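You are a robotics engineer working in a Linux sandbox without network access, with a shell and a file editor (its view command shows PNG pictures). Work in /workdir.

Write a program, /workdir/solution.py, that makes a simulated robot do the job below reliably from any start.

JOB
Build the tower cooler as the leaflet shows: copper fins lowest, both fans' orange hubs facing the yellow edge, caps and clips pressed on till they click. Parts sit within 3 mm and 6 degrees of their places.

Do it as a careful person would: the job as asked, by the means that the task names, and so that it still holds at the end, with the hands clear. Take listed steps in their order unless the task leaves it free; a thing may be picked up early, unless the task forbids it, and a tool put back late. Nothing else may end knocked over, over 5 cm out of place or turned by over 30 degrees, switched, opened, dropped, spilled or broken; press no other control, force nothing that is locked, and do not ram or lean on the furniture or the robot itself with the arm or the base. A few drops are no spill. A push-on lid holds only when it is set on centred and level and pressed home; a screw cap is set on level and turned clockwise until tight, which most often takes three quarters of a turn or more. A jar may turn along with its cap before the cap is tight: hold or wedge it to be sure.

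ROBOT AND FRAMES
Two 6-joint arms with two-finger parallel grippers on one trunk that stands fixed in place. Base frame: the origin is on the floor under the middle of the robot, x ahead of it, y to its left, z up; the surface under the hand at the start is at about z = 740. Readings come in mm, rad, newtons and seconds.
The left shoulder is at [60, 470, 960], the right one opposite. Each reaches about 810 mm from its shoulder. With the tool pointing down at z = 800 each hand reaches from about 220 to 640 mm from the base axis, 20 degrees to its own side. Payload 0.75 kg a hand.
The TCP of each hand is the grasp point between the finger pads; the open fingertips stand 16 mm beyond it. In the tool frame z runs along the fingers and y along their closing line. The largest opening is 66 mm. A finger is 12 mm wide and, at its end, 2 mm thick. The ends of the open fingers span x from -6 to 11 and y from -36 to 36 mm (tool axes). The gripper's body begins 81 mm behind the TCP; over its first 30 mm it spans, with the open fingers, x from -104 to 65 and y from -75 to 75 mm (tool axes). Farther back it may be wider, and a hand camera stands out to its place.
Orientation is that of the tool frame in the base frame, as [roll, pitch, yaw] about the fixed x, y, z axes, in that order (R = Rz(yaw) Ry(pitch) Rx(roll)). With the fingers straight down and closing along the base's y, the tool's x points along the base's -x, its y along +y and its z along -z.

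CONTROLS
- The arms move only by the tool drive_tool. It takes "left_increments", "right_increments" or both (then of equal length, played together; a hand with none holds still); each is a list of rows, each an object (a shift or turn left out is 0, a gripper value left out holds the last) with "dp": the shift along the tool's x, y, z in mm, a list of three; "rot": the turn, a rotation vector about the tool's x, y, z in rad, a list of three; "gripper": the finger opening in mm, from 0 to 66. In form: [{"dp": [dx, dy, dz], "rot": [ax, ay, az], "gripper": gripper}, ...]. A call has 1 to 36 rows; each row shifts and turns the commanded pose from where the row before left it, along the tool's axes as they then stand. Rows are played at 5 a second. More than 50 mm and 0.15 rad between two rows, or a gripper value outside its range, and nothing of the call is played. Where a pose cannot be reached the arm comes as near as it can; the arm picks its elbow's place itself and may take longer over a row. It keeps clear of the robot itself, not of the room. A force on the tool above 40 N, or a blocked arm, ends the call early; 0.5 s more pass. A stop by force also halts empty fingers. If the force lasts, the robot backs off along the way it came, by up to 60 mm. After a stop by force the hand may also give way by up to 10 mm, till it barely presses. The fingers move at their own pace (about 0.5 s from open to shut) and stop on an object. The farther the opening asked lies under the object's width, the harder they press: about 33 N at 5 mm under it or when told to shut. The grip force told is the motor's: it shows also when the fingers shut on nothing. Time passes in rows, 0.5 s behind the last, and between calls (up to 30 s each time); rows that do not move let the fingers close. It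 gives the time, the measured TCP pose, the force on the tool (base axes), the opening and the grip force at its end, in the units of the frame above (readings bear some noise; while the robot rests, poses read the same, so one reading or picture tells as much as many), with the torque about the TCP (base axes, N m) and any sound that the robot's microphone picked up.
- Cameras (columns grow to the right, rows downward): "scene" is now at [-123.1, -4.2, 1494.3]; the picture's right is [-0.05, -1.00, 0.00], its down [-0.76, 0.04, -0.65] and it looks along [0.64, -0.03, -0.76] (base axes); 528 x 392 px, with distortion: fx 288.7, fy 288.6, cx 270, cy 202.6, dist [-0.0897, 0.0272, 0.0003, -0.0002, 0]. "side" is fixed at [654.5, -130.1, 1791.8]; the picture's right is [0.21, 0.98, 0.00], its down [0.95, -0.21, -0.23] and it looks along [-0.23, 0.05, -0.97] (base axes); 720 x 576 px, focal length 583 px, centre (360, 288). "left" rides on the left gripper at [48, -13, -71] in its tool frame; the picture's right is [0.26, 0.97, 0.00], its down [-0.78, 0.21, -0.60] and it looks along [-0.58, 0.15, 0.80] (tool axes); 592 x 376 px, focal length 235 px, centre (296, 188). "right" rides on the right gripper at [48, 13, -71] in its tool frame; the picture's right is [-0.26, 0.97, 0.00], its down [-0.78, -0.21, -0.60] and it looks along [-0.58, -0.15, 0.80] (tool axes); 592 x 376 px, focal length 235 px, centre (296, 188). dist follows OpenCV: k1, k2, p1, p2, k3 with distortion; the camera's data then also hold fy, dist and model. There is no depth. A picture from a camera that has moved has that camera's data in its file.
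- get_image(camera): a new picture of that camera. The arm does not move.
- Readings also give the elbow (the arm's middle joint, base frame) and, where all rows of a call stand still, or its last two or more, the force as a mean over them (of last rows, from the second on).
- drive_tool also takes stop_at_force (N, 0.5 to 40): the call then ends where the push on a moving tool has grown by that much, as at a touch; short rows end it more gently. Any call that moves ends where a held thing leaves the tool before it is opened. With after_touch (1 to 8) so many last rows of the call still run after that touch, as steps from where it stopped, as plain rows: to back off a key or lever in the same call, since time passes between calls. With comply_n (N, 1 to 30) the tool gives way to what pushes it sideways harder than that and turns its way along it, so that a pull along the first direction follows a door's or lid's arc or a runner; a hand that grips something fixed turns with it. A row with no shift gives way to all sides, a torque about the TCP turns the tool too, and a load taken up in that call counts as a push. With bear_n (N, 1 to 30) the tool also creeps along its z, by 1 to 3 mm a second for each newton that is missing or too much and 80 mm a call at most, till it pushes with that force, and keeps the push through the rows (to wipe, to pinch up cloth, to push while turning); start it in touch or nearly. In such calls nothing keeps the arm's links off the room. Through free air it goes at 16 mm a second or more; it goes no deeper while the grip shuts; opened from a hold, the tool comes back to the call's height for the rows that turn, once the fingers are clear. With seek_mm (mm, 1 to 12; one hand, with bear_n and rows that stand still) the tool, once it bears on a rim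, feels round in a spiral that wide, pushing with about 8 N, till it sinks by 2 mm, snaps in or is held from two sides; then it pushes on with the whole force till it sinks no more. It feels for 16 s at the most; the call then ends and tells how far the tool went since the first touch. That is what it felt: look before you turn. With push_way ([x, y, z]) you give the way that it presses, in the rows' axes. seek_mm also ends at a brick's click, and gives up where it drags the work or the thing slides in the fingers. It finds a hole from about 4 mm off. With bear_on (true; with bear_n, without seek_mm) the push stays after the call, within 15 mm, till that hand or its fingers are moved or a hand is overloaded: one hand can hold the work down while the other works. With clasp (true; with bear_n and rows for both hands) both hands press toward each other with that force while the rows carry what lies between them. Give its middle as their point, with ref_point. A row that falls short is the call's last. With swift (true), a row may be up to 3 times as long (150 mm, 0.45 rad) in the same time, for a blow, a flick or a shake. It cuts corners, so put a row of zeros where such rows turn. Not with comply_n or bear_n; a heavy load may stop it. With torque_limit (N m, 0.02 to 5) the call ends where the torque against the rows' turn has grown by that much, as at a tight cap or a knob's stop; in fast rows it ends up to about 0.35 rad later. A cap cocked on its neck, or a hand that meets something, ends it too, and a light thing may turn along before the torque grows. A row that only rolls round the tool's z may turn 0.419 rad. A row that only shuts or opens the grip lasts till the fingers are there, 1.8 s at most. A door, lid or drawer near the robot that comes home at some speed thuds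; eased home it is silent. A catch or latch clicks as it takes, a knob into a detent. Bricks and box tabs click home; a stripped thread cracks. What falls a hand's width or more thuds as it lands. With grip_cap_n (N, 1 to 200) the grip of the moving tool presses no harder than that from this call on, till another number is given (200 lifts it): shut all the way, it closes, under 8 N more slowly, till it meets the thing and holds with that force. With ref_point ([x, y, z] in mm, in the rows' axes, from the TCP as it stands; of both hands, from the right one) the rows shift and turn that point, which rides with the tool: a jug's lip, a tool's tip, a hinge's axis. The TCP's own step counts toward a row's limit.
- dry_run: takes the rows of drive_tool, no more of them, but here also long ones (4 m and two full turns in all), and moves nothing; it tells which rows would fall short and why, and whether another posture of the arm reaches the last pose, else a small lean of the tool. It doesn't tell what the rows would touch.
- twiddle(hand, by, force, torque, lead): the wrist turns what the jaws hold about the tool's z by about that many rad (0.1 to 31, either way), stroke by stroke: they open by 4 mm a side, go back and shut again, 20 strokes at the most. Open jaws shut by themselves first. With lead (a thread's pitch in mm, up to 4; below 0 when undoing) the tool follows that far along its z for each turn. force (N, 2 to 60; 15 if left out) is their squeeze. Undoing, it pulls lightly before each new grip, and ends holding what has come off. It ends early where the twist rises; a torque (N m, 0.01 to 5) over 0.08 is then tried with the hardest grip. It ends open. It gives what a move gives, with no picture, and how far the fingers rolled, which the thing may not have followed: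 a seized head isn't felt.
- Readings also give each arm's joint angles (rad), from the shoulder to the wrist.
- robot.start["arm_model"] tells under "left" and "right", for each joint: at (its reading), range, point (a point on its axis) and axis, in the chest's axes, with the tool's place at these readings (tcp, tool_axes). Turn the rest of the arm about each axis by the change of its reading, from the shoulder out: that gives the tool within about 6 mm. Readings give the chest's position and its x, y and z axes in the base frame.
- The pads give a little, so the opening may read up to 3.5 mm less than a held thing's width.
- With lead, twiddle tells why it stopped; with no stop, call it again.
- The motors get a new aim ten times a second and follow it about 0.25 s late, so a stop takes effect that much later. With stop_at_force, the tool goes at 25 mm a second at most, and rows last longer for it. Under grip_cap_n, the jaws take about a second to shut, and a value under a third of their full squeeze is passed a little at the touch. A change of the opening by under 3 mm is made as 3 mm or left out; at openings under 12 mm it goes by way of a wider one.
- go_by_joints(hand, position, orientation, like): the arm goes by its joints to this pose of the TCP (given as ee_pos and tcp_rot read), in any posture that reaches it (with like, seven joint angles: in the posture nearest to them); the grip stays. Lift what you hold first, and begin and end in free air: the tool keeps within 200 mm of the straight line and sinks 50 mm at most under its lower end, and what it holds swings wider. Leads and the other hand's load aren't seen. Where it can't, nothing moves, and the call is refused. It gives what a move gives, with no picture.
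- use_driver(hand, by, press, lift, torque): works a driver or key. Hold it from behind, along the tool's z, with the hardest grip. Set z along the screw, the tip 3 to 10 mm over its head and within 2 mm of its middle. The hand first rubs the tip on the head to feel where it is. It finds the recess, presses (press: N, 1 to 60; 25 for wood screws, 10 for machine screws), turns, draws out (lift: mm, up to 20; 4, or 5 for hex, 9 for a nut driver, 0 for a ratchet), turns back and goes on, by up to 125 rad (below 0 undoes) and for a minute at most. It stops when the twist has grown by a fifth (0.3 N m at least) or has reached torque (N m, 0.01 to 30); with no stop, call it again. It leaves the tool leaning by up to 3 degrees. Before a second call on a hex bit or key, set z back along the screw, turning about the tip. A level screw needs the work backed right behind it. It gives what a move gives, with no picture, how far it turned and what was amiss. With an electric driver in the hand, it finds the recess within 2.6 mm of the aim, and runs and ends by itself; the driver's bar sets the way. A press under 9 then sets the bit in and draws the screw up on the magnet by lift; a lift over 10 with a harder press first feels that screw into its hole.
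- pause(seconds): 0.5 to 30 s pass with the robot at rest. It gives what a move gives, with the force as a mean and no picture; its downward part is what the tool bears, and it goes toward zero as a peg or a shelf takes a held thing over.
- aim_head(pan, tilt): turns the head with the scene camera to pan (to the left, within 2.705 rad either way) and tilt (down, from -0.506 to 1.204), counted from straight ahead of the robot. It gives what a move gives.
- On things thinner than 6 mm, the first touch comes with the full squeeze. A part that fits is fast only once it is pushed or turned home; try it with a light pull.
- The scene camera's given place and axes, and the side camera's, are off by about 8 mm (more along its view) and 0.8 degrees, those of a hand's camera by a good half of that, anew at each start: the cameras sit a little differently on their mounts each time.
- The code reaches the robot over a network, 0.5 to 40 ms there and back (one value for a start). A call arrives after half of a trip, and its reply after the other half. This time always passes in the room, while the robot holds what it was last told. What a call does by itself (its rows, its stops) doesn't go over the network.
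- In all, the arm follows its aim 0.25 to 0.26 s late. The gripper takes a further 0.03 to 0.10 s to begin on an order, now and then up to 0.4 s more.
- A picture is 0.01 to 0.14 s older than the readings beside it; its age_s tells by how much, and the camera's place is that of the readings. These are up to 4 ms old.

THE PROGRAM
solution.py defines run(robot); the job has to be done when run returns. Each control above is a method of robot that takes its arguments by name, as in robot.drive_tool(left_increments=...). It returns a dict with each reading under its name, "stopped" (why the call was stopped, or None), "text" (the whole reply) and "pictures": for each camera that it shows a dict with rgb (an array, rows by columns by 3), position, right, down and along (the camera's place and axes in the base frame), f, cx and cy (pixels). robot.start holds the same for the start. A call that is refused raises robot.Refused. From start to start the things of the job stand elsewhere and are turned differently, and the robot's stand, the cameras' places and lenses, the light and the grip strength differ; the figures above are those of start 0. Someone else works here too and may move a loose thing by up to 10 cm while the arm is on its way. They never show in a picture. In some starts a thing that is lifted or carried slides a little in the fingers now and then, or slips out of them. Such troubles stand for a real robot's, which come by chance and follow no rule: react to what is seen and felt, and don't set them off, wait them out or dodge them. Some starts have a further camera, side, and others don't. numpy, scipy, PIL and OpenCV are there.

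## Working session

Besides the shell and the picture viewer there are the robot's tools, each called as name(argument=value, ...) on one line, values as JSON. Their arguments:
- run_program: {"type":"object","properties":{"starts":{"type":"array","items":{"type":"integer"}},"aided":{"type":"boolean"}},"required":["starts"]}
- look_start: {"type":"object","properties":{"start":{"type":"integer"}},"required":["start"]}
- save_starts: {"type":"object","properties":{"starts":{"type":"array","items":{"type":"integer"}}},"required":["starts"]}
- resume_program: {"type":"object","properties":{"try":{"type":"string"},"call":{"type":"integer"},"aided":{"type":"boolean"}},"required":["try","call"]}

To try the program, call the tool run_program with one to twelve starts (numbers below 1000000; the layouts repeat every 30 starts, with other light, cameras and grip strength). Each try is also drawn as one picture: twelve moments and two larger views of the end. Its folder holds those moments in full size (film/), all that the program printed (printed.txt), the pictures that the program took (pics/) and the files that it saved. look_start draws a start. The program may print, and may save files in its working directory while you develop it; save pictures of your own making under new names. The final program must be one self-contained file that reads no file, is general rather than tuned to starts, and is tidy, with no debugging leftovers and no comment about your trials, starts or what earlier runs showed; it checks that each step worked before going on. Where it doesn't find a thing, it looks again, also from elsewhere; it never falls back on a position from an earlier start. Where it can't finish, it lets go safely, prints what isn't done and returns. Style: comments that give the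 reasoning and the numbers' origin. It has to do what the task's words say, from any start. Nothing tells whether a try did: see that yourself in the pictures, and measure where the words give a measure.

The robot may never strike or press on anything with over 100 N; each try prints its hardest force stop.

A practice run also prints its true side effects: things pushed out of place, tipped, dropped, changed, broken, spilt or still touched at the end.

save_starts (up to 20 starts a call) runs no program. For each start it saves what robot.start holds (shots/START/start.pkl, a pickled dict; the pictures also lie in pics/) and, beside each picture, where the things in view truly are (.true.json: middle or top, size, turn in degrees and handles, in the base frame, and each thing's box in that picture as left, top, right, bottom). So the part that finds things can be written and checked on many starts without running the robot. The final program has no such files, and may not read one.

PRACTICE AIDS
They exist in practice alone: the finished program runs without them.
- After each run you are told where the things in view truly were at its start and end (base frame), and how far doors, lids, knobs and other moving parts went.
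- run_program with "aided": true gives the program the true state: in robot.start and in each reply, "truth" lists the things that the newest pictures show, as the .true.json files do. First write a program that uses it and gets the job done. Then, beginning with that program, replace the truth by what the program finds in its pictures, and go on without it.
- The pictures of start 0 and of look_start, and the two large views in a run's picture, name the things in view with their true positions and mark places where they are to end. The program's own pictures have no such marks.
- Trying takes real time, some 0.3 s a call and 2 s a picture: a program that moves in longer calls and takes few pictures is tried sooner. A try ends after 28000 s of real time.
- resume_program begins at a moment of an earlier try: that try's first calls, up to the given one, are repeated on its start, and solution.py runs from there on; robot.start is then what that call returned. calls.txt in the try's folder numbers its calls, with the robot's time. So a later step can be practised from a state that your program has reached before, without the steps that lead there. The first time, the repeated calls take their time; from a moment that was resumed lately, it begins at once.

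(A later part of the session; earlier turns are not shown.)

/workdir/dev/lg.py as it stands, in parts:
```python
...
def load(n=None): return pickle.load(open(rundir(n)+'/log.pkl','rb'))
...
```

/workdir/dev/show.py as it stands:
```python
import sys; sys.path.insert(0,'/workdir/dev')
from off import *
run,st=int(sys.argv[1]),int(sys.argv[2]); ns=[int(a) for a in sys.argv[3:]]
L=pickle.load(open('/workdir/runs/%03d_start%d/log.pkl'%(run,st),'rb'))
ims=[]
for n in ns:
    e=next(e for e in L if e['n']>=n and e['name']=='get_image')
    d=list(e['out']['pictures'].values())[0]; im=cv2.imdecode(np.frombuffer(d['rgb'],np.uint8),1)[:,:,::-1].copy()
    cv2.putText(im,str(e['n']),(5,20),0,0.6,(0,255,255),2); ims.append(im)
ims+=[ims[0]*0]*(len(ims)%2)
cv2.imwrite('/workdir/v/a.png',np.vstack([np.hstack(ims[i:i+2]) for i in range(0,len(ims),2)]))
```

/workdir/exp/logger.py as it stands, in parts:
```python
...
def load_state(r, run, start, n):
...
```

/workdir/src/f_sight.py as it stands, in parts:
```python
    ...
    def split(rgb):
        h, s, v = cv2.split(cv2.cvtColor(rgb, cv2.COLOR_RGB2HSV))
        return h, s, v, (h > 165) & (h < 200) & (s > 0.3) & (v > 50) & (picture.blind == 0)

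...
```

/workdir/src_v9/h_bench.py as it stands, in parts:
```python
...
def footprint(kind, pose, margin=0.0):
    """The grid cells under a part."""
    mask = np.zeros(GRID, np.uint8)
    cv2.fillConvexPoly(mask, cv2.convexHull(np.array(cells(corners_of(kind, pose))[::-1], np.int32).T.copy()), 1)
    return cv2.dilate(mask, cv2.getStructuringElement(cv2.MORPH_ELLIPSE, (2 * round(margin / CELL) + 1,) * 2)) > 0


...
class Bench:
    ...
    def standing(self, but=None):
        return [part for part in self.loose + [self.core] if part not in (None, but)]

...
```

run_program(starts=[147,177,178,150,152,156,159,162], aided=true)

```text
start 147: the program ran to its end; ended at 1274 s after 853 calls; force stops 1, the hardest at 44 N; side effects: none; picture: runs/058_start147/film.png
truly, at the start (base frame, mm): cooler core middle [546.0, 22.0, 796.0], turned -179.0 degrees; fan cradle middle [453.0, -144.0, 751.0], turned -92.0 degrees; copper fin pack middle [393.0, 164.0, 759.0], turned -97.0 degrees; copper fin pack middle [481.0, 261.0, 759.0], turned -97.0 degrees; aluminium fin pack middle [332.0, 281.0, 759.0], turned -97.0 degrees; aluminium fin pack middle [467.0, 154.0, 759.0], turned -97.0 degrees; aluminium fin pack middle [318.0, 174.0, 759.0], turned -97.0 degrees; aluminium fin pack middle [407.0, 271.0, 759.0], turned -97.0 degrees; top cover middle [389.0, -5.0, 744.0], turned -129.0 degrees; cooler fan middle [578.0, -168.0, 780.0], turned -45.0 degrees; cooler fan middle [587.0, -362.0, 780.0], turned -31.0 degrees; pipe cap middle [375.0, -332.0, 746.0], turned -95.0 degrees; pipe cap middle [651.0, -217.0, 746.0], turned 131.0 degrees; pipe cap middle [598.0, -280.0, 746.0], turned -111.0 degrees; fan clip middle [429.0, -278.0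, 754.0], turned 87.0 degrees; fan clip middle [343.0, -103.0, 746.0], turned -167.0 degrees
truly, at the end (base frame, mm): cooler core middle [354.0, -2.0, 796.0], turned -127.0 degrees; fan cradle middle [354.0, -1.0, 779.0], turned -126.0 degrees; copper fin pack middle [354.0, -1.0, 788.0], turned -127.0 degrees; copper fin pack middle [354.0, -1.0, 797.0], turned -127.0 degrees; aluminium fin pack middle [354.0, -2.0, 822.0], turned -127.0 degrees; aluminium fin pack middle [354.0, -1.0, 814.0], turned -127.0 degrees; aluminium fin pack middle [354.0, -1.0, 805.0], turned -127.0 degrees; aluminium fin pack middle [354.0, -2.0, 830.0], turned -127.0 degrees; top cover middle [354.0, -1.0, 839.0], turned -127.0 degrees; cooler fan middle [382.0, -22.0, 817.0], turned -127.0 degrees; cooler fan middle [326.0, 20.0, 817.0], turned -127.0 degrees; pipe cap middle [355.0, 19.0, 850.0], turned -138.0 degrees; pipe cap middle [353.0, -22.0, 850.0], turned -111.0 degrees; pipe cap middle [374.0, 5.0, 850.0], turned 137.0 degrees; pipe cap middle [334.0, -8.0, 850.0], turned -72.0 degrees; fan clip middle [333.0, -29.0, 856.0], turned -128.0 degrees
492 Once more, as the cap lies otherwise than it seemed.
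557 Once more, as the right arm stopped in row 5 (right hand): the force on the tool passed it
753 Once more, as the fingers met something beside the clip.
762 Once more, as the fingers met something beside the clip.
853 built 16 cpu 114

start 177: the program ran to its end; ended at 1214 s after 833 calls; force stops 0; side effects: none; picture: runs/058_start177/film.png
truly, at the start (base frame, mm): cooler core middle [546.0, 22.0, 796.0], turned -179.0 degrees; fan cradle middle [453.0, -144.0, 751.0], turned -92.0 degrees; copper fin pack middle [393.0, 164.0, 759.0], turned -97.0 degrees; copper fin pack middle [481.0, 262.0, 759.0], turned -97.0 degrees; aluminium fin pack middle [332.0, 281.0, 759.0], turned -97.0 degrees; aluminium fin pack middle [467.0, 155.0, 759.0], turned -97.0 degrees; aluminium fin pack middle [318.0, 174.0, 759.0], turned -97.0 degrees; aluminium fin pack middle [407.0, 271.0, 759.0], turned -97.0 degrees; top cover middle [389.0, -5.0, 744.0], turned -129.0 degrees; cooler fan middle [578.0, -168.0, 780.0], turned -45.0 degrees; cooler fan middle [587.0, -362.0, 780.0], turned -31.0 degrees; pipe cap middle [291.0, -203.0, 746.0], turned -142.0 degrees; pipe cap middle [375.0, -332.0, 746.0], turned -95.0 degrees; pipe cap middle [651.0, -217.0, 746.0], turned 131.0 degrees; pipe cap middle [598.0, -280.0, 746.0], turned -111.0 degrees; fan clip middle [430.0, -278.0, 754.0], turned 87.0 degrees
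truly, at the end (base frame, mm): cooler core middle [354.0, -6.0, 796.0], turned -127.0 degrees; fan cradle middle [354.0, -7.0, 779.0], turned -127.0 degrees; copper fin pack middle [354.0, -7.0, 788.0], turned -127.0 degrees; copper fin pack middle [354.0, -7.0, 797.0], turned -127.0 degrees; aluminium fin pack middle [354.0, -7.0, 822.0], turned -127.0 degrees; aluminium fin pack middle [354.0, -7.0, 814.0], turned -127.0 degrees; aluminium fin pack middle [354.0, -7.0, 805.0], turned -128.0 degrees; aluminium fin pack middle [354.0, -6.0, 830.0], turned -128.0 degrees; top cover middle [354.0, -7.0, 839.0], turned -127.0 degrees; cooler fan middle [381.0, -29.0, 817.0], turned -127.0 degrees; cooler fan middle [325.0, 14.0, 817.0], turned -127.0 degrees; pipe cap middle [355.0, 14.0, 850.0], turned -139.0 degrees; pipe cap middle [353.0, -27.0, 850.0], turned 89.0 degrees; pipe cap middle [374.0, 0.0, 850.0], turned 138.0 degrees; pipe cap middle [334.0, -13.0, 850.0], turned -64.0 degrees; fan clip middle [333.0, -33.0, 856.0], turned -128.0 degrees
107 Once more, as the core is not where it was.
130 Once more, as the core is not where it was.
495 Once more, as the cap lies otherwise than it seemed.
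594 Once more, as the cap is not where it was.
833 built 16 cpu 110

start 178: the program ran to its end; ended at 1421 s after 914 calls; force stops 0; side effects: none; picture: runs/058_start178/film.png
truly, at the start (base frame, mm): cooler core middle [504.0, 58.0, 796.0], turned 71.0 degrees; fan cradle middle [324.0, -60.0, 751.0], turned 131.0 degrees; copper fin pack middle [428.0, 259.0, 759.0], turned -112.0 degrees; copper fin pack middle [538.0, 332.0, 759.0], turned -112.0 degrees; aluminium fin pack middle [398.0, 387.0, 759.0], turned -112.0 degrees; aluminium fin pack middle [497.0, 231.0, 759.0], turned -112.0 degrees; aluminium fin pack middle [358.0, 287.0, 759.0], turned -112.0 degrees; aluminium fin pack middle [468.0, 360.0, 759.0], turned -112.0 degrees; top cover middle [539.0, -97.0, 744.0], turned -104.0 degrees; cooler fan middle [531.0, -237.0, 780.0], turned 44.0 degrees; cooler fan middle [439.0, -99.0, 780.0], turned 114.0 degrees; pipe cap middle [391.0, -330.0, 746.0], turned -159.0 degrees; pipe cap middle [378.0, -265.0, 754.0], turned 44.0 degrees; pipe cap middle [546.0, -97.0, 754.0], turned 17.0 degrees; pipe cap middle [275.0, -170.0, 746.0], turned -145.0 degrees; fan clip middle [679.0, -202.0, 746.0], turned 128.0 degrees
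truly, at the end (base frame, mm): cooler core middle [339.0, 6.0, 796.0], turned 70.0 degrees; fan cradle middle [340.0, 6.0, 779.0], turned 70.0 degrees; copper fin pack middle [339.0, 6.0, 788.0], turned -110.0 degrees; copper fin pack middle [340.0, 6.0, 797.0], turned 70.0 degrees; aluminium fin pack middle [339.0, 6.0, 822.0], turned 70.0 degrees; aluminium fin pack middle [339.0, 6.0, 814.0], turned -110.0 degrees; aluminium fin pack middle [339.0, 6.0, 805.0], turned -110.0 degrees; aluminium fin pack middle [339.0, 6.0, 830.0], turned 70.0 degrees; top cover middle [339.0, 6.0, 839.0], turned -110.0 degrees; cooler fan middle [373.0, -6.0, 817.0], turned 70.0 degrees; cooler fan middle [307.0, 18.0, 817.0], turned 70.0 degrees; pipe cap middle [334.0, 26.0, 850.0], turned 80.0 degrees; pipe cap middle [345.0, -14.0, 850.0], turned 69.0 degrees; pipe cap middle [356.0, 18.0, 850.0], turned 40.0 degrees; pipe cap middle [322.0, -6.0, 850.0], turned -151.0 degrees; fan clip middle [351.0, 38.0, 856.0], turned 71.0 degrees
75 Once more, as the core is not where it was.
481 Once more, as the cap lies otherwise than it seemed.
484 Once more, as the cap is not where it was.
495 Once more, as the cap lies otherwise than it seemed.
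502 Once more, as the cap had to be pushed free.
513 Once more, as the cap lies otherwise than it seemed.
522 Once more, as the fingers met something beside the cap.
533 Once more, as the cap lies otherwise than it seemed.
540 Once more, as the cap had to be pushed free.
551 Once more, as the cap lies otherwise than it seemed.
560 Once more, as the fingers met something beside the cap.
575 Once more, as the fingers met something beside the cap.
582 Once more, as the cap had to be pushed free.
593 Once more, as the cap lies otherwise than it seemed.
602 Once more, as the fingers met something beside the cap.
613 Once more, as the cap lies otherwise than it seemed.
620 Once more, as the cap had to be pushed free.
635 Once more, as the fingers met something beside the cap.
641 Once more, as the cap lies otherwise than it seemed.
675 Once more, as something lies where the cap was to go.
914 built 16 cpu 134

start 150: the program ran to its end; ended at 1058 s after 744 calls; force stops 0; side effects: none; picture: runs/058_start150/film.png
truly, at the start (base frame, mm): cooler core middle [403.0, -77.0, 796.0], turned -84.0 degrees; fan cradle middle [518.0, -254.0, 751.0], turned -66.0 degrees; copper fin pack middle [432.0, 110.0, 759.0], turned -79.0 degrees; copper fin pack middle [485.0, 231.0, 759.0], turned -79.0 degrees; aluminium fin pack middle [338.0, 202.0, 759.0], turned -79.0 degrees; aluminium fin pack middle [506.0, 125.0, 759.0], turned -79.0 degrees; aluminium fin pack middle [359.0, 96.0, 759.0], turned -79.0 degrees; aluminium fin pack middle [411.0, 216.0, 759.0], turned -79.0 degrees; top cover middle [566.0, -87.0, 744.0], turned 158.0 degrees; cooler fan middle [311.0, -354.0, 780.0], turned -81.0 degrees; cooler fan middle [697.0, -383.0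, 780.0], turned -149.0 degrees; pipe cap middle [460.0, -477.0, 754.0], turned -30.0 degrees; pipe cap middle [699.0, -233.0, 746.0], turned 47.0 degrees; pipe cap middle [387.0, -494.0, 746.0], turned -125.0 degrees; pipe cap middle [360.0, -434.0, 746.0], turned -169.0 degrees; fan clip middle [461.0, -392.0, 754.0], turned 172.0 degrees
truly, at the end (base frame, mm): cooler core middle [377.0, -39.0, 796.0], turned -84.0 degrees; fan cradle middle [378.0, -39.0, 779.0], turned -83.0 degrees; copper fin pack middle [377.0, -39.0, 788.0], turned -83.0 degrees; copper fin pack middle [378.0, -39.0, 797.0], turned -83.0 degrees; aluminium fin pack middle [378.0, -39.0, 822.0], turned -83.0 degrees; aluminium fin pack middle [378.0, -39.0, 814.0], turned -83.0 degrees; aluminium fin pack middle [378.0, -39.0, 805.0], turned -83.0 degrees; aluminium fin pack middle [378.0, -39.0, 830.0], turned -84.0 degrees; top cover middle [378.0, -39.0, 839.0], turned -84.0 degrees; cooler fan middle [343.0, -43.0, 817.0], turned -84.0 degrees; cooler fan middle [413.0, -35.0, 817.0], turned -84.0 degrees; pipe cap middle [364.0, -24.0, 850.0], turned 25.0 degrees; pipe cap middle [391.0, -55.0, 850.0], turned 85.0 degrees; pipe cap middle [367.0, -57.0, 850.0], turned -71.0 degrees; pipe cap middle [387.0, -21.0, 850.0], turned -132.0 degrees; fan clip middle [381.0, -73.0, 856.0], turned 96.0 degrees
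552 Once more, as the fan does not go into its pocket.
744 built 16 cpu 99

start 152: the program ran to its end; ended at 1238 s after 838 calls; force stops 1, the hardest at 46 N; side effects: none; picture: runs/058_start152/film.png
truly, at the start (base frame, mm): cooler core middle [501.0, 58.0, 796.0], turned 112.0 degrees; fan cradle middle [476.0, -90.0, 751.0], turned -92.0 degrees; copper fin pack middle [491.0, 247.0, 759.0], turned -83.0 degrees; copper fin pack middle [552.0, 363.0, 759.0], turned -83.0 degrees; aluminium fin pack middle [403.0, 345.0, 759.0], turned -83.0 degrees; aluminium fin pack middle [565.0, 256.0, 759.0], turned -83.0 degrees; aluminium fin pack middle [416.0, 238.0, 759.0], turned -83.0 degrees; aluminium fin pack middle [478.0, 354.0, 759.0], turned -83.0 degrees; top cover middle [671.0, -101.0, 744.0], turned 107.0 degrees; cooler fan middle [551.0, -282.0, 780.0], turned 92.0 degrees; cooler fan middle [327.0, -76.0, 780.0], turned 156.0 degrees; pipe cap middle [279.0, 77.0, 746.0], turned -111.0 degrees; pipe cap middle [335.0, -256.0, 746.0], turned 106.0 degrees; pipe cap middle [345.0, -206.0, 746.0], turned 73.0 degrees; pipe cap middle [614.0, -88.0, 746.0], turned 170.0 degrees; fan clip middle [681.0, -242.0, 746.0], turned -162.0 degrees
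truly, at the end (base frame, mm): cooler core middle [352.0, -24.0, 796.0], turned 162.0 degrees; fan cradle middle [352.0, -25.0, 779.0], turned 163.0 degrees; copper fin pack middle [352.0, -25.0, 788.0], turned -17.0 degrees; copper fin pack middle [352.0, -25.0, 797.0], turned -18.0 degrees; aluminium fin pack middle [352.0, -25.0, 822.0], turned -18.0 degrees; aluminium fin pack middle [352.0, -25.0, 814.0], turned -18.0 degrees; aluminium fin pack middle [352.0, -24.0, 805.0], turned -18.0 degrees; aluminium fin pack middle [352.0, -24.0, 830.0], turned -18.0 degrees; top cover middle [352.0, -24.0, 839.0], turned -18.0 degrees; cooler fan middle [363.0, 9.0, 817.0], turned 163.0 degrees; cooler fan middle [342.0, -58.0, 817.0], turned 162.0 degrees; pipe cap middle [332.0, -31.0, 850.0], turned -84.0 degrees; pipe cap middle [339.0, -8.0, 850.0], turned 132.0 degrees; pipe cap middle [364.0, -41.0, 850.0], turned 160.0 degrees; pipe cap middle [372.0, -18.0, 850.0], turned -134.0 degrees; fan clip middle [319.0, -14.0, 856.0], turned -18.0 degrees
210 Once more, as the cradle is not where it was.
226 Once more, as the right arm stopped in row 7 (right hand): the held thing left the tool.
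461 Once more, as the fingers met something beside the cover.
470 Once more, as the fingers met something beside the cover.
485 Once more, as the fingers met something beside the cover.
673 Once more, as the right arm stopped in row 4 (right hand): the force on the tool passed it
838 built 16 cpu 125

start 156: the program ran to its end; ended at 1222 s after 829 calls; force stops 0; side effects: none; picture: runs/058_start156/film.png
truly, at the start (base frame, mm): cooler core middle [439.0, 14.0, 796.0], turned 80.0 degrees; fan cradle middle [419.0, -142.0, 751.0], turned -96.0 degrees; copper fin pack middle [545.0, 190.0, 759.0], turned -73.0 degrees; copper fin pack middle [585.0, 315.0, 759.0], turned -73.0 degrees; aluminium fin pack middle [441.0, 272.0, 759.0], turned -73.0 degrees; aluminium fin pack middle [616.0, 212.0, 759.0], turned -73.0 degrees; aluminium fin pack middle [473.0, 168.0, 759.0], turned -73.0 degrees; aluminium fin pack middle [513.0, 293.0, 759.0], turned -73.0 degrees; top cover middle [594.0, 49.0, 744.0], turned -30.0 degrees; cooler fan middle [554.0, -203.0, 780.0], turned -101.0 degrees; cooler fan middle [650.0, -189.0, 780.0], turned 124.0 degrees; pipe cap middle [302.0, -39.0, 746.0], turned -46.0 degrees; pipe cap middle [634.0, -103.0, 746.0], turned 31.0 degrees; pipe cap middle [341.0, 51.0, 746.0], turned -31.0 degrees; pipe cap middle [697.0, -267.0, 746.0], turned 132.0 degrees; fan clip middle [349.0, -356.0, 746.0], turned 70.0 degrees
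truly, at the end (base frame, mm): cooler core middle [344.0, 6.0, 796.0], turned 82.0 degrees; fan cradle middle [344.0, 5.0, 779.0], turned -97.0 degrees; copper fin pack middle [344.0, 6.0, 788.0], turned -98.0 degrees; copper fin pack middle [344.0, 6.0, 797.0], turned -98.0 degrees; aluminium fin pack middle [344.0, 6.0, 814.0], turned -98.0 degrees; aluminium fin pack middle [344.0, 6.0, 830.0], turned -98.0 degrees; aluminium fin pack middle [344.0, 6.0, 805.0], turned -98.0 degrees; aluminium fin pack middle [344.0, 5.0, 822.0], turned -98.0 degrees; top cover middle [343.0, 5.0, 839.0], turned -98.0 degrees; cooler fan middle [379.0, 1.0, 817.0], turned 82.0 degrees; cooler fan middle [309.0, 10.0, 817.0], turned 82.0 degrees; pipe cap middle [353.0, -13.0, 850.0], turned -83.0 degrees; pipe cap middle [334.0, 24.0, 850.0], turned -7.0 degrees; pipe cap middle [358.0, 21.0, 850.0], turned -47.0 degrees; pipe cap middle [330.0, -9.0, 850.0], turned 179.0 degrees; fan clip middle [349.0, 39.0, 856.0], turned -98.0 degrees
138 Once more, as the core is not where it was.
779 Once more, as the fingers met something beside the clip.
829 built 16 cpu 106

start 159: the program ran to its end; ended at 1078 s after 709 calls; force stops 0; side effects: none; picture: runs/058_start159/film.png
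truly, at the start (base frame, mm): cooler core middle [500.0, -85.0, 796.0], turned -90.0 degrees; fan cradle middle [491.0, -239.0, 751.0], turned -80.0 degrees; copper fin pack middle [511.0, 110.0, 759.0], turned -88.0 degrees; copper fin pack middle [582.0, 221.0, 759.0], turned -88.0 degrees; aluminium fin pack middle [433.0, 216.0, 759.0], turned -88.0 degrees; aluminium fin pack middle [586.0, 113.0, 759.0], turned -88.0 degrees; aluminium fin pack middle [436.0, 108.0, 759.0], turned -88.0 degrees; aluminium fin pack middle [508.0, 218.0, 759.0], turned -88.0 degrees; top cover middle [624.0, -63.0, 744.0], turned 154.0 degrees; cooler fan middle [312.0, -463.0, 780.0], turned -164.0 degrees; cooler fan middle [650.0, -480.0, 780.0], turned 24.0 degrees; pipe cap middle [374.0, -245.0, 746.0], turned -12.0 degrees; pipe cap middle [629.0, -202.0, 746.0], turned -164.0 degrees; pipe cap middle [460.0, 12.0, 746.0], turned 133.0 degrees; pipe cap middle [300.0, -240.0, 746.0], turned -120.0 degrees; fan clip middle [536.0, -363.0, 746.0], turned -176.0 degrees
truly, at the end (base frame, mm): cooler core middle [334.0, -3.0, 796.0], turned -97.0 degrees; fan cradle middle [334.0, -3.0, 779.0], turned 83.0 degrees; copper fin pack middle [334.0, -3.0, 788.0], turned -97.0 degrees; copper fin pack middle [334.0, -3.0, 797.0], turned -97.0 degrees; aluminium fin pack middle [334.0, -3.0, 814.0], turned -97.0 degrees; aluminium fin pack middle [334.0, -3.0, 830.0], turned -97.0 degrees; aluminium fin pack middle [334.0, -3.0, 805.0], turned -97.0 degrees; aluminium fin pack middle [333.0, -3.0, 822.0], turned -97.0 degrees; top cover middle [334.0, -3.0, 839.0], turned 83.0 degrees; cooler fan middle [299.0, 2.0, 817.0], turned -97.0 degrees; cooler fan middle [368.0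, -7.0, 817.0], turned -97.0 degrees; pipe cap middle [320.0, -19.0, 850.0], turned 13.0 degrees; pipe cap middle [344.0, -22.0, 850.0], turned -140.0 degrees; pipe cap middle [348.0, 12.0, 850.0], turned 114.0 degrees; pipe cap middle [324.0, 15.0, 850.0], turned -110.0 degrees; fan clip middle [338.0, 30.0, 856.0], turned 83.0 degrees
55 Once more, as the cradle is not where it was.
709 built 16 cpu 106

start 162: the program ran to its end; ended at 1145 s after 793 calls; force stops 0; side effects: none; picture: runs/058_start162/film.png
truly, at the start (base frame, mm): cooler core middle [512.0, 31.0, 796.0], turned -87.0 degrees; fan cradle middle [435.0, -129.0, 751.0], turned -152.0 degrees; copper fin pack middle [430.0, 188.0, 759.0], turned -102.0 degrees; copper fin pack middle [525.0, 279.0, 759.0], turned -102.0 degrees; aluminium fin pack middle [378.0, 309.0, 759.0], turned -102.0 degrees; aluminium fin pack middle [503.0, 173.0, 759.0], turned -102.0 degrees; aluminium fin pack middle [356.0, 203.0, 759.0], turned -102.0 degrees; aluminium fin pack middle [452.0, 294.0, 759.0], turned -102.0 degrees; top cover middle [593.0, -112.0, 744.0], turned 144.0 degrees; cooler fan middle [671.0, -270.0, 780.0], turned -99.0 degrees; cooler fan middle [612.0, -255.0, 780.0], turned -109.0 degrees; pipe cap middle [345.0, -85.0, 746.0], turned -128.0 degrees; pipe cap middle [310.0, -164.0, 746.0], turned 82.0 degrees; pipe cap middle [719.0, -320.0, 746.0], turned 22.0 degrees; pipe cap middle [338.0, -214.0, 746.0], turned 100.0 degrees; fan clip middle [628.0, -166.0, 746.0], turned 109.0 degrees
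truly, at the end (base frame, mm): cooler core middle [356.0, 16.0, 796.0], turned -90.0 degrees; fan cradle middle [356.0, 16.0, 779.0], turned -90.0 degrees; copper fin pack middle [356.0, 15.0, 788.0], turned -90.0 degrees; copper fin pack middle [356.0, 16.0, 797.0], turned -90.0 degrees; aluminium fin pack middle [356.0, 15.0, 822.0], turned -90.0 degrees; aluminium fin pack middle [356.0, 15.0, 814.0], turned -90.0 degrees; aluminium fin pack middle [356.0, 15.0, 805.0], turned -90.0 degrees; aluminium fin pack middle [356.0, 16.0, 830.0], turned -90.0 degrees; top cover middle [356.0, 16.0, 839.0], turned -90.0 degrees; cooler fan middle [321.0, 16.0, 817.0], turned -90.0 degrees; cooler fan middle [391.0, 17.0, 817.0], turned -90.0 degrees; pipe cap middle [368.0, 33.0, 850.0], turned -132.0 degrees; pipe cap middle [344.0, -2.0, 850.0], turned 130.0 degrees; pipe cap middle [368.0, -1.0, 850.0], turned 53.0 degrees; pipe cap middle [344.0, 32.0, 850.0], turned 116.0 degrees; fan clip middle [356.0, -18.0, 856.0], turned 90.0 degrees
502 Once more, as the right arm stopped in row 7 (right hand): the held thing left the tool.
793 built 16 cpu 118
```

```bash
cd /workdir; awk '$1>=470 && $1<=690' runs/058_start178/debug.txt | grep -v -E "sinks|hover|stir|load |push [0-9]" | cut -c1-190 | head -120; grep "survey cap" runs/058_start178/debug.txt
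```

```text
 475    heard: snap
 477   STEP 11 cap
 479    heights [0.67, 0.67, 0.75] 0
 479    measure cap 0.75 64 [-13.94   1.23  14.03  70.97  67.97 -70.58] 
 481    heights [0.66, 0.6, 0.66] 8
 481    measure cap 0.66 62 [  0.45   5.73   6.08  70.94  68.36 -70.17] 
 481 Once more, as the cap lies otherwise than it seemed.
 484    heights [0.3, 0.29, 0.31] 8
 484    measure cap 0.3 61 [  0.21 -13.45  -9.34 -37.08  -0.57  -0.21] 
 484 Once more, as the cap is not where it was.
 491    examine cap [ 386.38 -331.49  748.54] 0 [[(0.8, True), (0.8, False)], [(0.8, True)], [(0.8, True)]] 0.0
 493    heights [0.71, 0.71, 0.54] 0
 493    measure cap 0.71 65 [  2.94  -6.05   5.94 -83.86  57.92  83.81] 
 495    heights [0.67, 0.66, 0.58] 0
 495    measure cap 0.67 88 [ -2.39   5.5    6.06  50.98  78.69 -50.93] 
 495 Once more, as the cap lies otherwise than it seemed.
 496    push along cap [  0.04 -23.45 -32.41   0.     0.     0.  ]
 502 Once more, as the cap had to be pushed free.
 509    examine cap [ 358.01 -312.07  748.4 ] 0 [[(0.8, True), (0.8, False)], [(0.8, True)], [(0.8, True)]] 0.0
 511    heights [0.78, 0.78, 0.69] 0
 511    measure cap 0.78 65 [  0.04   4.9    6.    62.05  72.99 -62.12] 
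 513    heights [0.87, 0.87, 0.63] 0
 513    measure cap 0.87 64 [ -1.04   5.69   6.12  62.18  73.17 -62.01] 
 513 Once more, as the cap lies otherwise than it seemed.
 516    heights [0.82, 0.81, 0.71] 0
 516    measure cap 0.82 66 [ 0.    0.41 -0.27 -0.07 -0.02 -0.01] 
 518    heights [0.86, 0.86, 0.61] 0
 518    measure cap 0.86 65 [-0.12  0.1   0.51  0.64  0.1   0.  ] 
 522 Once more, as the fingers met something beside the cap.
 529    examine cap [ 358.01 -312.16  748.28] 0 [[(0.8, True), (0.8, False)], [(0.8, True)], [(0.8, True)]] 0.0
 531    heights [0.69, 0.69, 0.65] 0
 531    measure cap 0.69 89 [ -0.25   5.99   5.98  62.34  72.64 -62.57] 
 533    heights [0.64, 0.63, 0.48] 0
 533    measure cap 0.64 66 [  0.95  -6.26   5.93 -75.38  64.44  75.47] 
 533 Once more, as the cap lies otherwise than it seemed.
 534    push along cap [ -0.04   6.23 -39.51   0.     0.     0.  ]
 540 Once more, as the cap had to be pushed free.
 547    examine cap [ 366.61 -357.48  748.87] 0 [[(0.8, True), (0.8, False)], [(0.8, True)], [(0.8, True)]] 0.0
 549    heights [0.69, 0.69, 0.64] 0
 549    measure cap 0.69 65 [  0.09   4.97   6.02  56.48  75.99 -56.51] 
 551    heights [0.71, 0.71, 0.47] 0
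 551    measure cap 0.71 66 [ -1.62   6.     6.06  60.54  73.69 -60.72] 
 551 Once more, as the cap lies otherwise than it seemed.
 554    heights [0.64, 0.63, 0.48] 0
 554    measure cap 0.64 89 [ 0.03  0.48 -0.8   1.55  0.16  0.  ] 
 556    heights [0.68, 0.68, 0.5] 0
 556    measure cap 0.68 89 [-0.   -0.68 -0.55 -3.44 -0.2   0.02] 
 560 Once more, as the fingers met something beside the cap.
 567    examine cap [ 366.49 -357.3   749.24] 0 [[(0.8, True), (0.8, False)], [(0.8, True)], [(0.8, True)]] 0.0
 569    heights [0.62, 0.62, 0.54] 0
 569    measure cap 0.62 66 [  2.84  -5.95   5.99 -79.25  61.79  79.06] 
 571    heights [0.54, 0.56, 0.53] 0
 571    measure cap 0.54 77 [-0.44  0.02  0.07 -0.08 -0.11  0.02] 
 575 Once more, as the fingers met something beside the cap.
 576    push along cap [-19.99  34.65   0.09  -0.    -0.     0.  ]
 582 Once more, as the cap had to be pushed free.
 589    examine cap [ 348.82 -326.46  748.36] 0 [[(0.8, True), (0.8, False)], [(0.8, True)], [(0.8, True)]] 0.0
 591    heights [0.8, 0.8, 0.68] 0
 591    measure cap 0.8 66 [  1.11   5.18   6.    64.15  71.99 -64.  ] 
 593    heights [0.88, 0.88, 0.61] 0
 593    measure cap 0.88 65 [ -0.66   5.75   6.09  64.34  72.13 -63.98] 
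 593 Once more, as the cap lies otherwise than it seemed.
 596    heights [0.81, 0.81, 0.7] 0
 596    measure cap 0.81 66 [ 0.02 -0.19 -0.17  0.42 -0.14  0.  ] 
 598    heights [0.86, 0.86, 0.65] 0
 598    measure cap 0.86 64 [-0.08  0.05 -0.06  0.43 -0.09  0.  ] 
 602 Once more, as the fingers met something beside the cap.
 609    examine cap [ 348.93 -326.28  748.48] 0 [[(0.8, True), (0.8, False)], [(0.8, True)], [(0.8, True)]] 0.0
 611    heights [0.61, 0.61, 0.61] 0
 611    measure cap 0.61 77 [ 1.11 -0.09  0.01 -0.06  0.19  0.01] 
 613    heights [0.6, 0.6, 0.43] 0
 613    measure cap 0.6 88 [ -0.31   5.63   5.98  68.42  69.38 -68.29] 
 613 Once more, as the cap lies otherwise than it seemed.
 614    push along cap [-0.08 -0.55 40.    0.   -0.    0.  ]
 620 Once more, as the cap had to be pushed free.
 627    examine cap [ 337.13 -339.37  748.17] 0 [[(0.8, True), (0.8, False)], [(0.8, True)], [(0.8, True)]] 0.0
 629    heights [0.52, 0.52, 0.51] 0
 629    measure cap 0.52 77 [ 2.18  0.67  0.    0.05 -0.07  0.  ] 
 631    heights [0.51, 0.51, 0.48] 0
 631    measure cap 0.51 77 [-0.21 -0.06 -0.    0.01  0.09 -0.  ] 
 635 Once more, as the fingers met something beside the cap.
 639    heights [0.5, 0.5, 0.6] 0
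 639    measure cap 0.6 77 [ 3.87  2.83  8.02 -0.01 -0.13  0.01] 
 641    heights [0.57, 0.67, 0.57] 8
 641    measure cap 0.67 90 [ -5.57   2.68  -1.97  57.22  75.46 -57.24] 
 641 Once more, as the cap lies otherwise than it seemed.
 644    heights [0.69, 0.68, 0.66] 0
 644    measure cap 0.69 89 [-0.04 -0.05 -0.58  2.91  0.08 -0.02] 
 646    heights [0.76, 0.76, 0.59] 0
 646    measure cap 0.76 88 [-0.05  0.01  0.07  2.9   0.19  0.01] 
 650    pick cap right pitch 0 skew 0 miss [ 0.54  1.33 -0.25] width 10.6 12 30.8
 656    put miss [ 0.49 -0.37 -0.32]
 660    heights [0.77, 0.77, 0.56] 0
 660    measure cap 0.77 88 [ 0.03 -0.51 -0.7   1.3  -0.09 -0.  ] 
 662    heights [0.73, 0.72, 0.46] 0
 662    measure cap 0.73 77 [-0.01  0.08  4.63 -0.41  0.18  0.01] 
 664    heights [0.72, 0.71, 0.28] 0
 664    measure cap 0.72 78 [ 0.5  -0.11 -1.45 -1.31  0.58 -0.01] 
 668    pick cap right pitch 40 skew 0 miss [-0.83 -1.62 -0.45] width 10.6 12 30.4
 670    LOAD cap 0.35 30 [-1.64  0.24 -1.28 -0.2  -2.57  0.1 ]
 670    LOAD cap 0.73 34 [-1.31  0.08 -2.36 -0.2  -8.81  0.09]
 670    LOAD cap 0.83 32 [-3.66  0.1  -1.66  0.13  0.73 -0.07]
 670    LOAD cap 0.89 30 [-4.27 -0.15  0.69  0.12  0.14 -0.06]
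 675    put miss [0.39 0.8  7.49]
 675 Once more, as something lies where the cap was to go.
 681    put miss [0.2  1.73 2.56]
 685    heights [0.71, 0.71, 0.51] 0
 685    measure cap 0.71 74 [-0.17  0.33  0.01 -0.14 -0.17  0.02] 
 687    heights [0.78, 0.79, 0.61] 0
 687    measure cap 0.78 77 [-0.54 -0.21 -0.03 -0.09  0.24  0.02] 
 689    heights [0.88, 0.87, 0.55] 0
 689    measure cap 0.88 78 [-0.08  0.01 -0.02  0.09  0.32  0.01] 
  54    survey cap [543.62 -98.12 747.37] 0 1.75 0.0
  54    survey cap [ 388.34 -331.76  739.54] 0 1.5 0.0
  54    survey cap [ 375.67 -265.53  748.47] 0 1.25 0.0
  54    survey cap [ 272.63 -171.14  741.01] 0 1.0 0.0
```

```bash
cd /workdir; python dev/show.py 58 178 479 481 495 513 522 560 575 641
```

```text
(no output)
```

View /workdir/v/a.png

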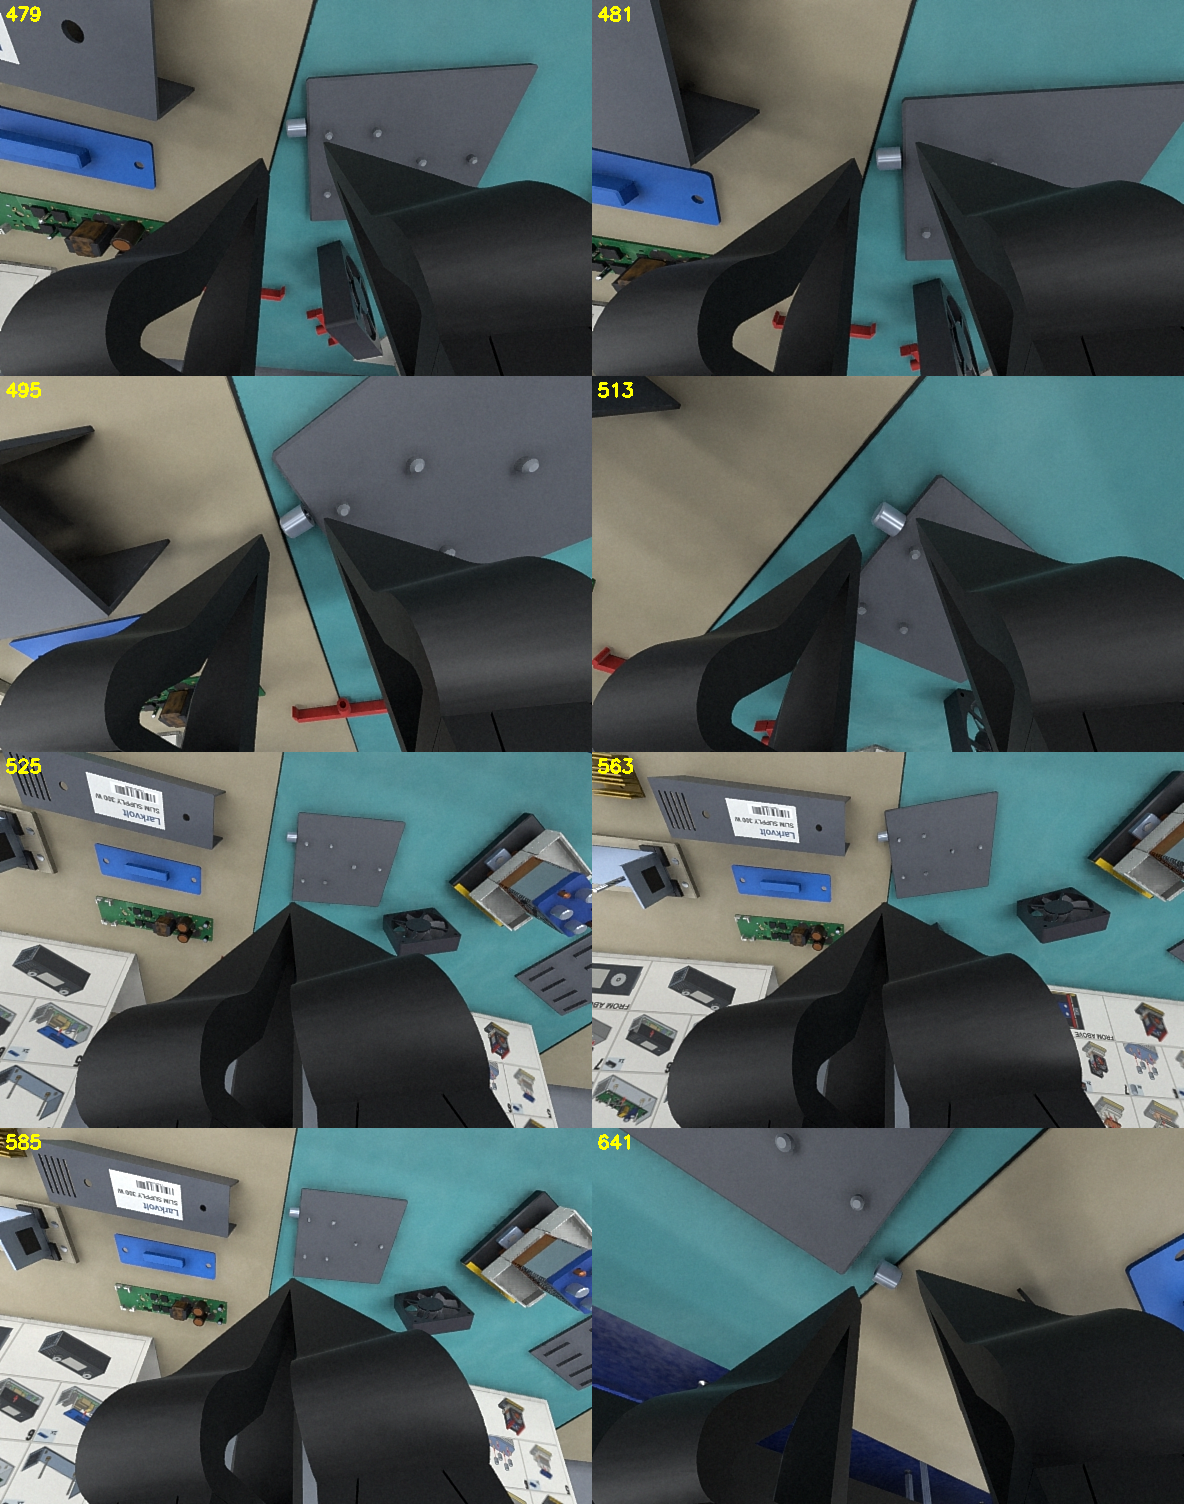

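```bash
cd /workdir; cat > dev/show2.py <<'EOF'
import sys,pickle,cv2,numpy as np
ims=[]
for a in sys.argv[1:]:
    run,st,n=map(int,a.split(':')); L=pickle.load(open('/workdir/runs/%03d_start%d/log.pkl'%(run,st),'rb'))
    e=[e for e in L if e['n']<=n and e['name']=='get_image'][-1]
    d=list(e['out']['pictures'].values())[0]; im=cv2.imdecode(np.frombuffer(d['rgb'],np.uint8),1)[:,:,::-1].copy()
    cv2.putText(im,'%d:%d'%(st,e['n']),(5,20),0,0.6,(0,255,255),2); ims.append(im)
ims+=[ims[0]*0]*(len(ims)%2)
cv2.imwrite('/workdir/v/a.png',np.vstack([np.hstack(ims[i:i+2]) for i in range(0,len(ims),2)]))
EOF
python dev/show2.py 58:147:753 58:147:762 58:152:461 58:152:485 58:156:779 58:147:492; awk '$1>=450 && $1<=505' runs/058_start152/debug.txt | cut -c1-170 | head -30;  awk '$1>=745 && $1<=785' runs/058_start147/debug.txt | cut -c1-170 | head -20
```

```text
 453    measure cover 0.91 199 [ 0.46  0.2  -0.46 -0.1   0.38 -0.27] [1.   0.75]
 455    measure cover 0.96 204 [ 0.44  0.42 -0.34  0.08 -0.26 -0.05] [1. 1.]
 457    measure cover 0.92 194 [ 0.19  0.    0.19 -0.    0.08  0.  ] [1.   0.92]
 461 Once more, as the fingers met something beside the cover.
 464    measure cover 0.93 204 [-0.91  0.3   0.07  0.03 -0.24 -0.04] [1. 1.]
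 466    measure cover 0.93 194 [-0.33 -0.06  0.16 -0.03  0.01  0.01] [1.   0.92]
 470 Once more, as the fingers met something beside the cover.
 477    examine cover [ 502.68 -128.97  743.44] 0 [[(0.93, True), (0.93, False)], [(0.93, True)], [(0.91, True)]] 0.0
 479    measure cover 0.97 203 [ 0.06  0.54 -0.72  0.01 -0.09  0.02] [1.   0.92]
 481    measure cover 0.89 158 [-0.15 -0.02 -0.02 -0.01 -0.07  0.05] [0.94 0.83]
 485 Once more, as the fingers met something beside the cover.
 488    measure cover 0.96 204 [ 0.01  0.09 -0.33  0.    0.03 -0.02] [1. 1.]
 490    measure cover 0.93 204 [-0.03  0.03  0.47  0.01 -0.12 -0.06] [1.   0.97]
 494    pick cover right pitch 0 skew 0 miss [-0.39  0.57 -0.83] width 42.8 44.1 32.9
 496    load cover 0.82 186 [-0.31  0.01  1.31 -0.12  0.21  0.15]
 498    load cover 0.81 186 [-0.15  0.02 -0.09 -0.18 -0.2  -0.02]
 498    measure core 0.8 229 [0.52 0.4  0.15 0.02 0.12 0.07] [0.08 0.29 0.67]
 504    hover h 3 miss [-0.37  0.13  2.39]
 505    sinks to 8.3: 8.9 [-0.58 -0.05 -0.14 -0.22  0.23] False
 747    measure clip 0.84 197 [ 0.39 -0.97  1.25 -0.17  3.44 -2.36] [0.9  0.89]
 749    measure clip 0.73 156 [ 3.25 -2.57  0.35  0.27 -5.16  2.65] [0.85 0.78]
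 753 Once more, as the fingers met something beside the clip.
 756    measure clip 0.81 288 [-2.41 -1.29  0.41 -0.32  3.42  0.37] [1.   0.78]
 758    measure clip 0.74 277 [ 0.14  2.67  0.34 -0.03 -4.23 -2.56] [1.   0.78]
 762 Once more, as the fingers met something beside the clip.
 769    examine clip [ 432.46 -276.74  754.58] 89 [[(0.91, True), (0.9, False), (0.81, False), (0.68, False), (0.94, False)], [(0.92, True), (0.79, False), (0.95, False)]
 771    measure clip 0.68 140 [-3.42 -0.4  -1.01  0.59  3.09  1.5 ] [0.9  0.89]
 773    measure clip 0.68 133 [ 3.06  0.11  0.74 -0.36 -5.24  0.24] [0.85 0.78]
 777    pick clip right pitch 0 skew 0 miss [0.64 0.07 0.22] width 8.8 9.3 33.3
 779    load clip 0.69 75 [ 0.07  0.5  -0.32  0.17  0.44  0.22]
 779    meeting right [430.   0. 950.] 59.99999999999999 45.0
 781    load clip 0.77 75 [-0.59 -0.01 -0.22  0.4  -0.32 -0.32]
 783    sees 0.82 177 [ 0.91 -1.9  -4.34  0.19 -0.66  3.36]
 785    sees 0.69 220 [ 0.2   0.6   1.53 -0.25  0.39 -0.11]
```

View /workdir/v/a.png

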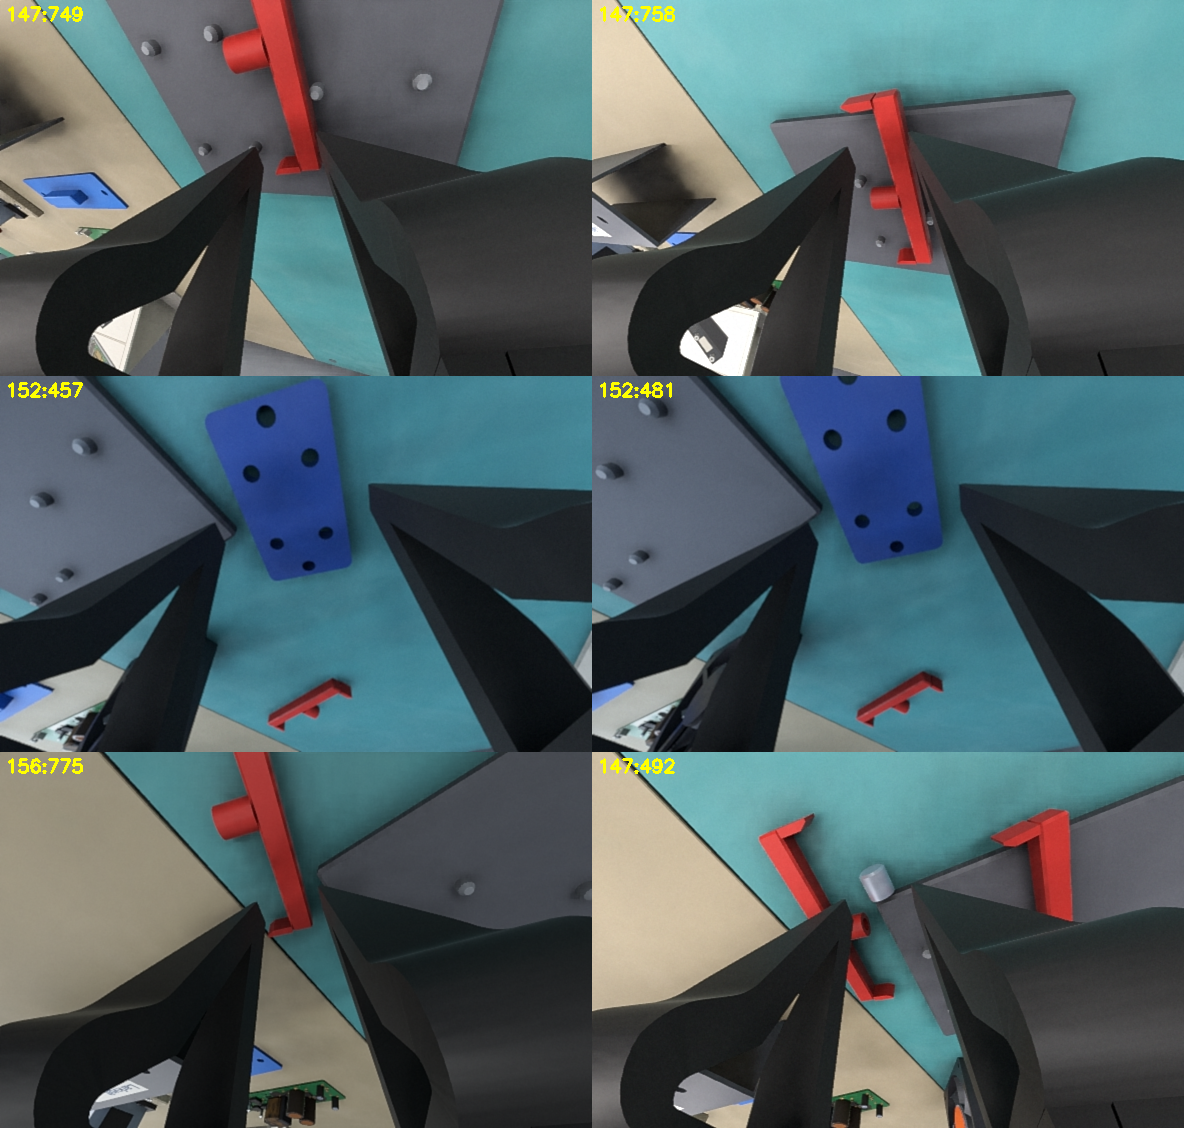

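```bash
cd /workdir; cat dev/off.py | head -40; ls runs/058_start178/state* | xargs -n1 basename | tr '\n' ' '; ls runs/058_start152/state* | xargs -n1 basename | tr '\n' ' '; ls runs/058_start147/state* | xargs -n1 basename | tr '\n' ' '; ls -d runs/*/log.pkl | wc -l; df -h /workdir | tail -1
```

```text
"""offline helpers: from off import *"""
import sys,os,glob,time,pickle,traceback,builtins
os.chdir('/tmp')
for f in sorted(glob.glob('/workdir/src/[a-y]_*.py'))+['/workdir/exp/logger.py']: exec(compile(open(f).read(),f,'exec'))
print=builtins.print
def states(run,st): return sorted(int(f.split('_')[-1][:-4]) for f in glob.glob('/workdir/runs/%03d_start%d/state_*.pkl'%(run,st)))
def matpic(b,name='/workdir/v/mat.png',extra=()):
    im=np.dstack([b.mat*90,b.mat*130,b.mat*60]).astype(np.uint8)
    for p in b.standing(): im[footprint(p.kind,p.pose)]=(255,255,255) if p.kind!='core' else (0,140,255)
    for pts in extra: im[cells(pts)]=(0,0,255)
    im=im.transpose(1,0,2)[::-1,::-1]
    cv2.imwrite(name,cv2.resize(im,None,fx=CELL*0.9,fy=CELL*0.9,interpolation=cv2.INTER_NEAREST))
def getpic(run,st,n,b):
    """the Picture of call n, with the arm's state set"""
    L=pickle.load(open('/workdir/runs/%03d_start%d/log.pkl'%(run,st),'rb')); e=L[n-1]; side=e['kw']['camera']; arm=b.arms[side=='right']
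    d=dict(e['out']['pictures'][side]); d['rgb']=cv2.imdecode(np.frombuffer(d['rgb'],np.uint8),1)
    arm.opening=next(f['out'][side+'_gripper_width'] for f in L[n-1::-1] if side+'_gripper_width' in f['out'])
    class R:
        def get_image(s,camera): return {'pictures':{side:d}}
    arm.robot=R(); return arm,arm.look(),e['out'].get('truth')
def overlay(pic,items,k=2):
    im=cv2.resize(np.ascontiguousarray(pic.rgb[:,:,::-1]),None,fx=k,fy=k,interpolation=cv2.INTER_CUBIC)
    for (shape,pose),col in zip(items,[(0,255,255),(0,255,0),(255,0,255),(255,255,0)]*3):
        e=pic.edges_of(shape,pose,whole=True)
        for p in (pic.project(carry(pose,e[:,:3]))+0.5)*k: cv2.circle(im,(int(p[0]),int(p[1])),1,col,-1)
    return im
state_201.pkl state_226.pkl state_259.pkl state_280.pkl state_301.pkl state_326.pkl state_348.pkl state_391.pkl state_417.pkl state_441.pkl state_477.pkl state_54.pkl state_710.pkl state_748.pkl state_788.pkl state_848.pkl state_908.pkl state_256.pkl state_279.pkl state_303.pkl state_327.pkl state_351.pkl state_385.pkl state_407.pkl state_509.pkl state_535.pkl state_559.pkl state_582.pkl state_610.pkl state_651.pkl state_728.pkl state_75.pkl state_772.pkl state_830.pkl state_263.pkl state_288.pkl state_312.pkl state_336.pkl state_361.pkl state_393.pkl state_415.pkl state_440.pkl state_464.pkl state_488.pkl state_517.pkl state_58.pkl state_603.pkl state_641.pkl state_701.pkl state_744.pkl state_846.pkl 166
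/dev/vda        252G   16G   66G  20% /
```

```bash
cd /workdir; cat > dev/mats.py <<'EOF'
import sys; sys.path.insert(0,'/workdir/dev')
from off import *
ims=[]
for a in sys.argv[1:]:
    run,st,n=map(int,a.split(':')); b=load_state(None,run,st,n)
    im=np.dstack([b.mat*90,b.mat*130,b.mat*60]).astype(np.uint8)
    for p in b.standing():
        f=footprint(p.kind,p.pose); im[f]=(im[f]*0.4+np.array((255,255,255) if p.kind!='core' else (0,140,255))*0.6)
    im=im.transpose(1,0,2)[::-1,::-1][:, 20:270]
    ims.append(cv2.resize(im,None,fx=2.5,fy=2.5,interpolation=cv2.INTER_NEAREST))
ims+=[ims[0]*0]*(len(ims)%2)
cv2.imwrite('/workdir/v/a.png',np.vstack([np.hstack(ims[i:i+2]) for i in range(0,len(ims),2)]))
EOF
python dev/mats.py 58:178:54 58:178:477 58:152:75 58:152:407 58:147:58 58:147:488
```

```text
(no output)
```

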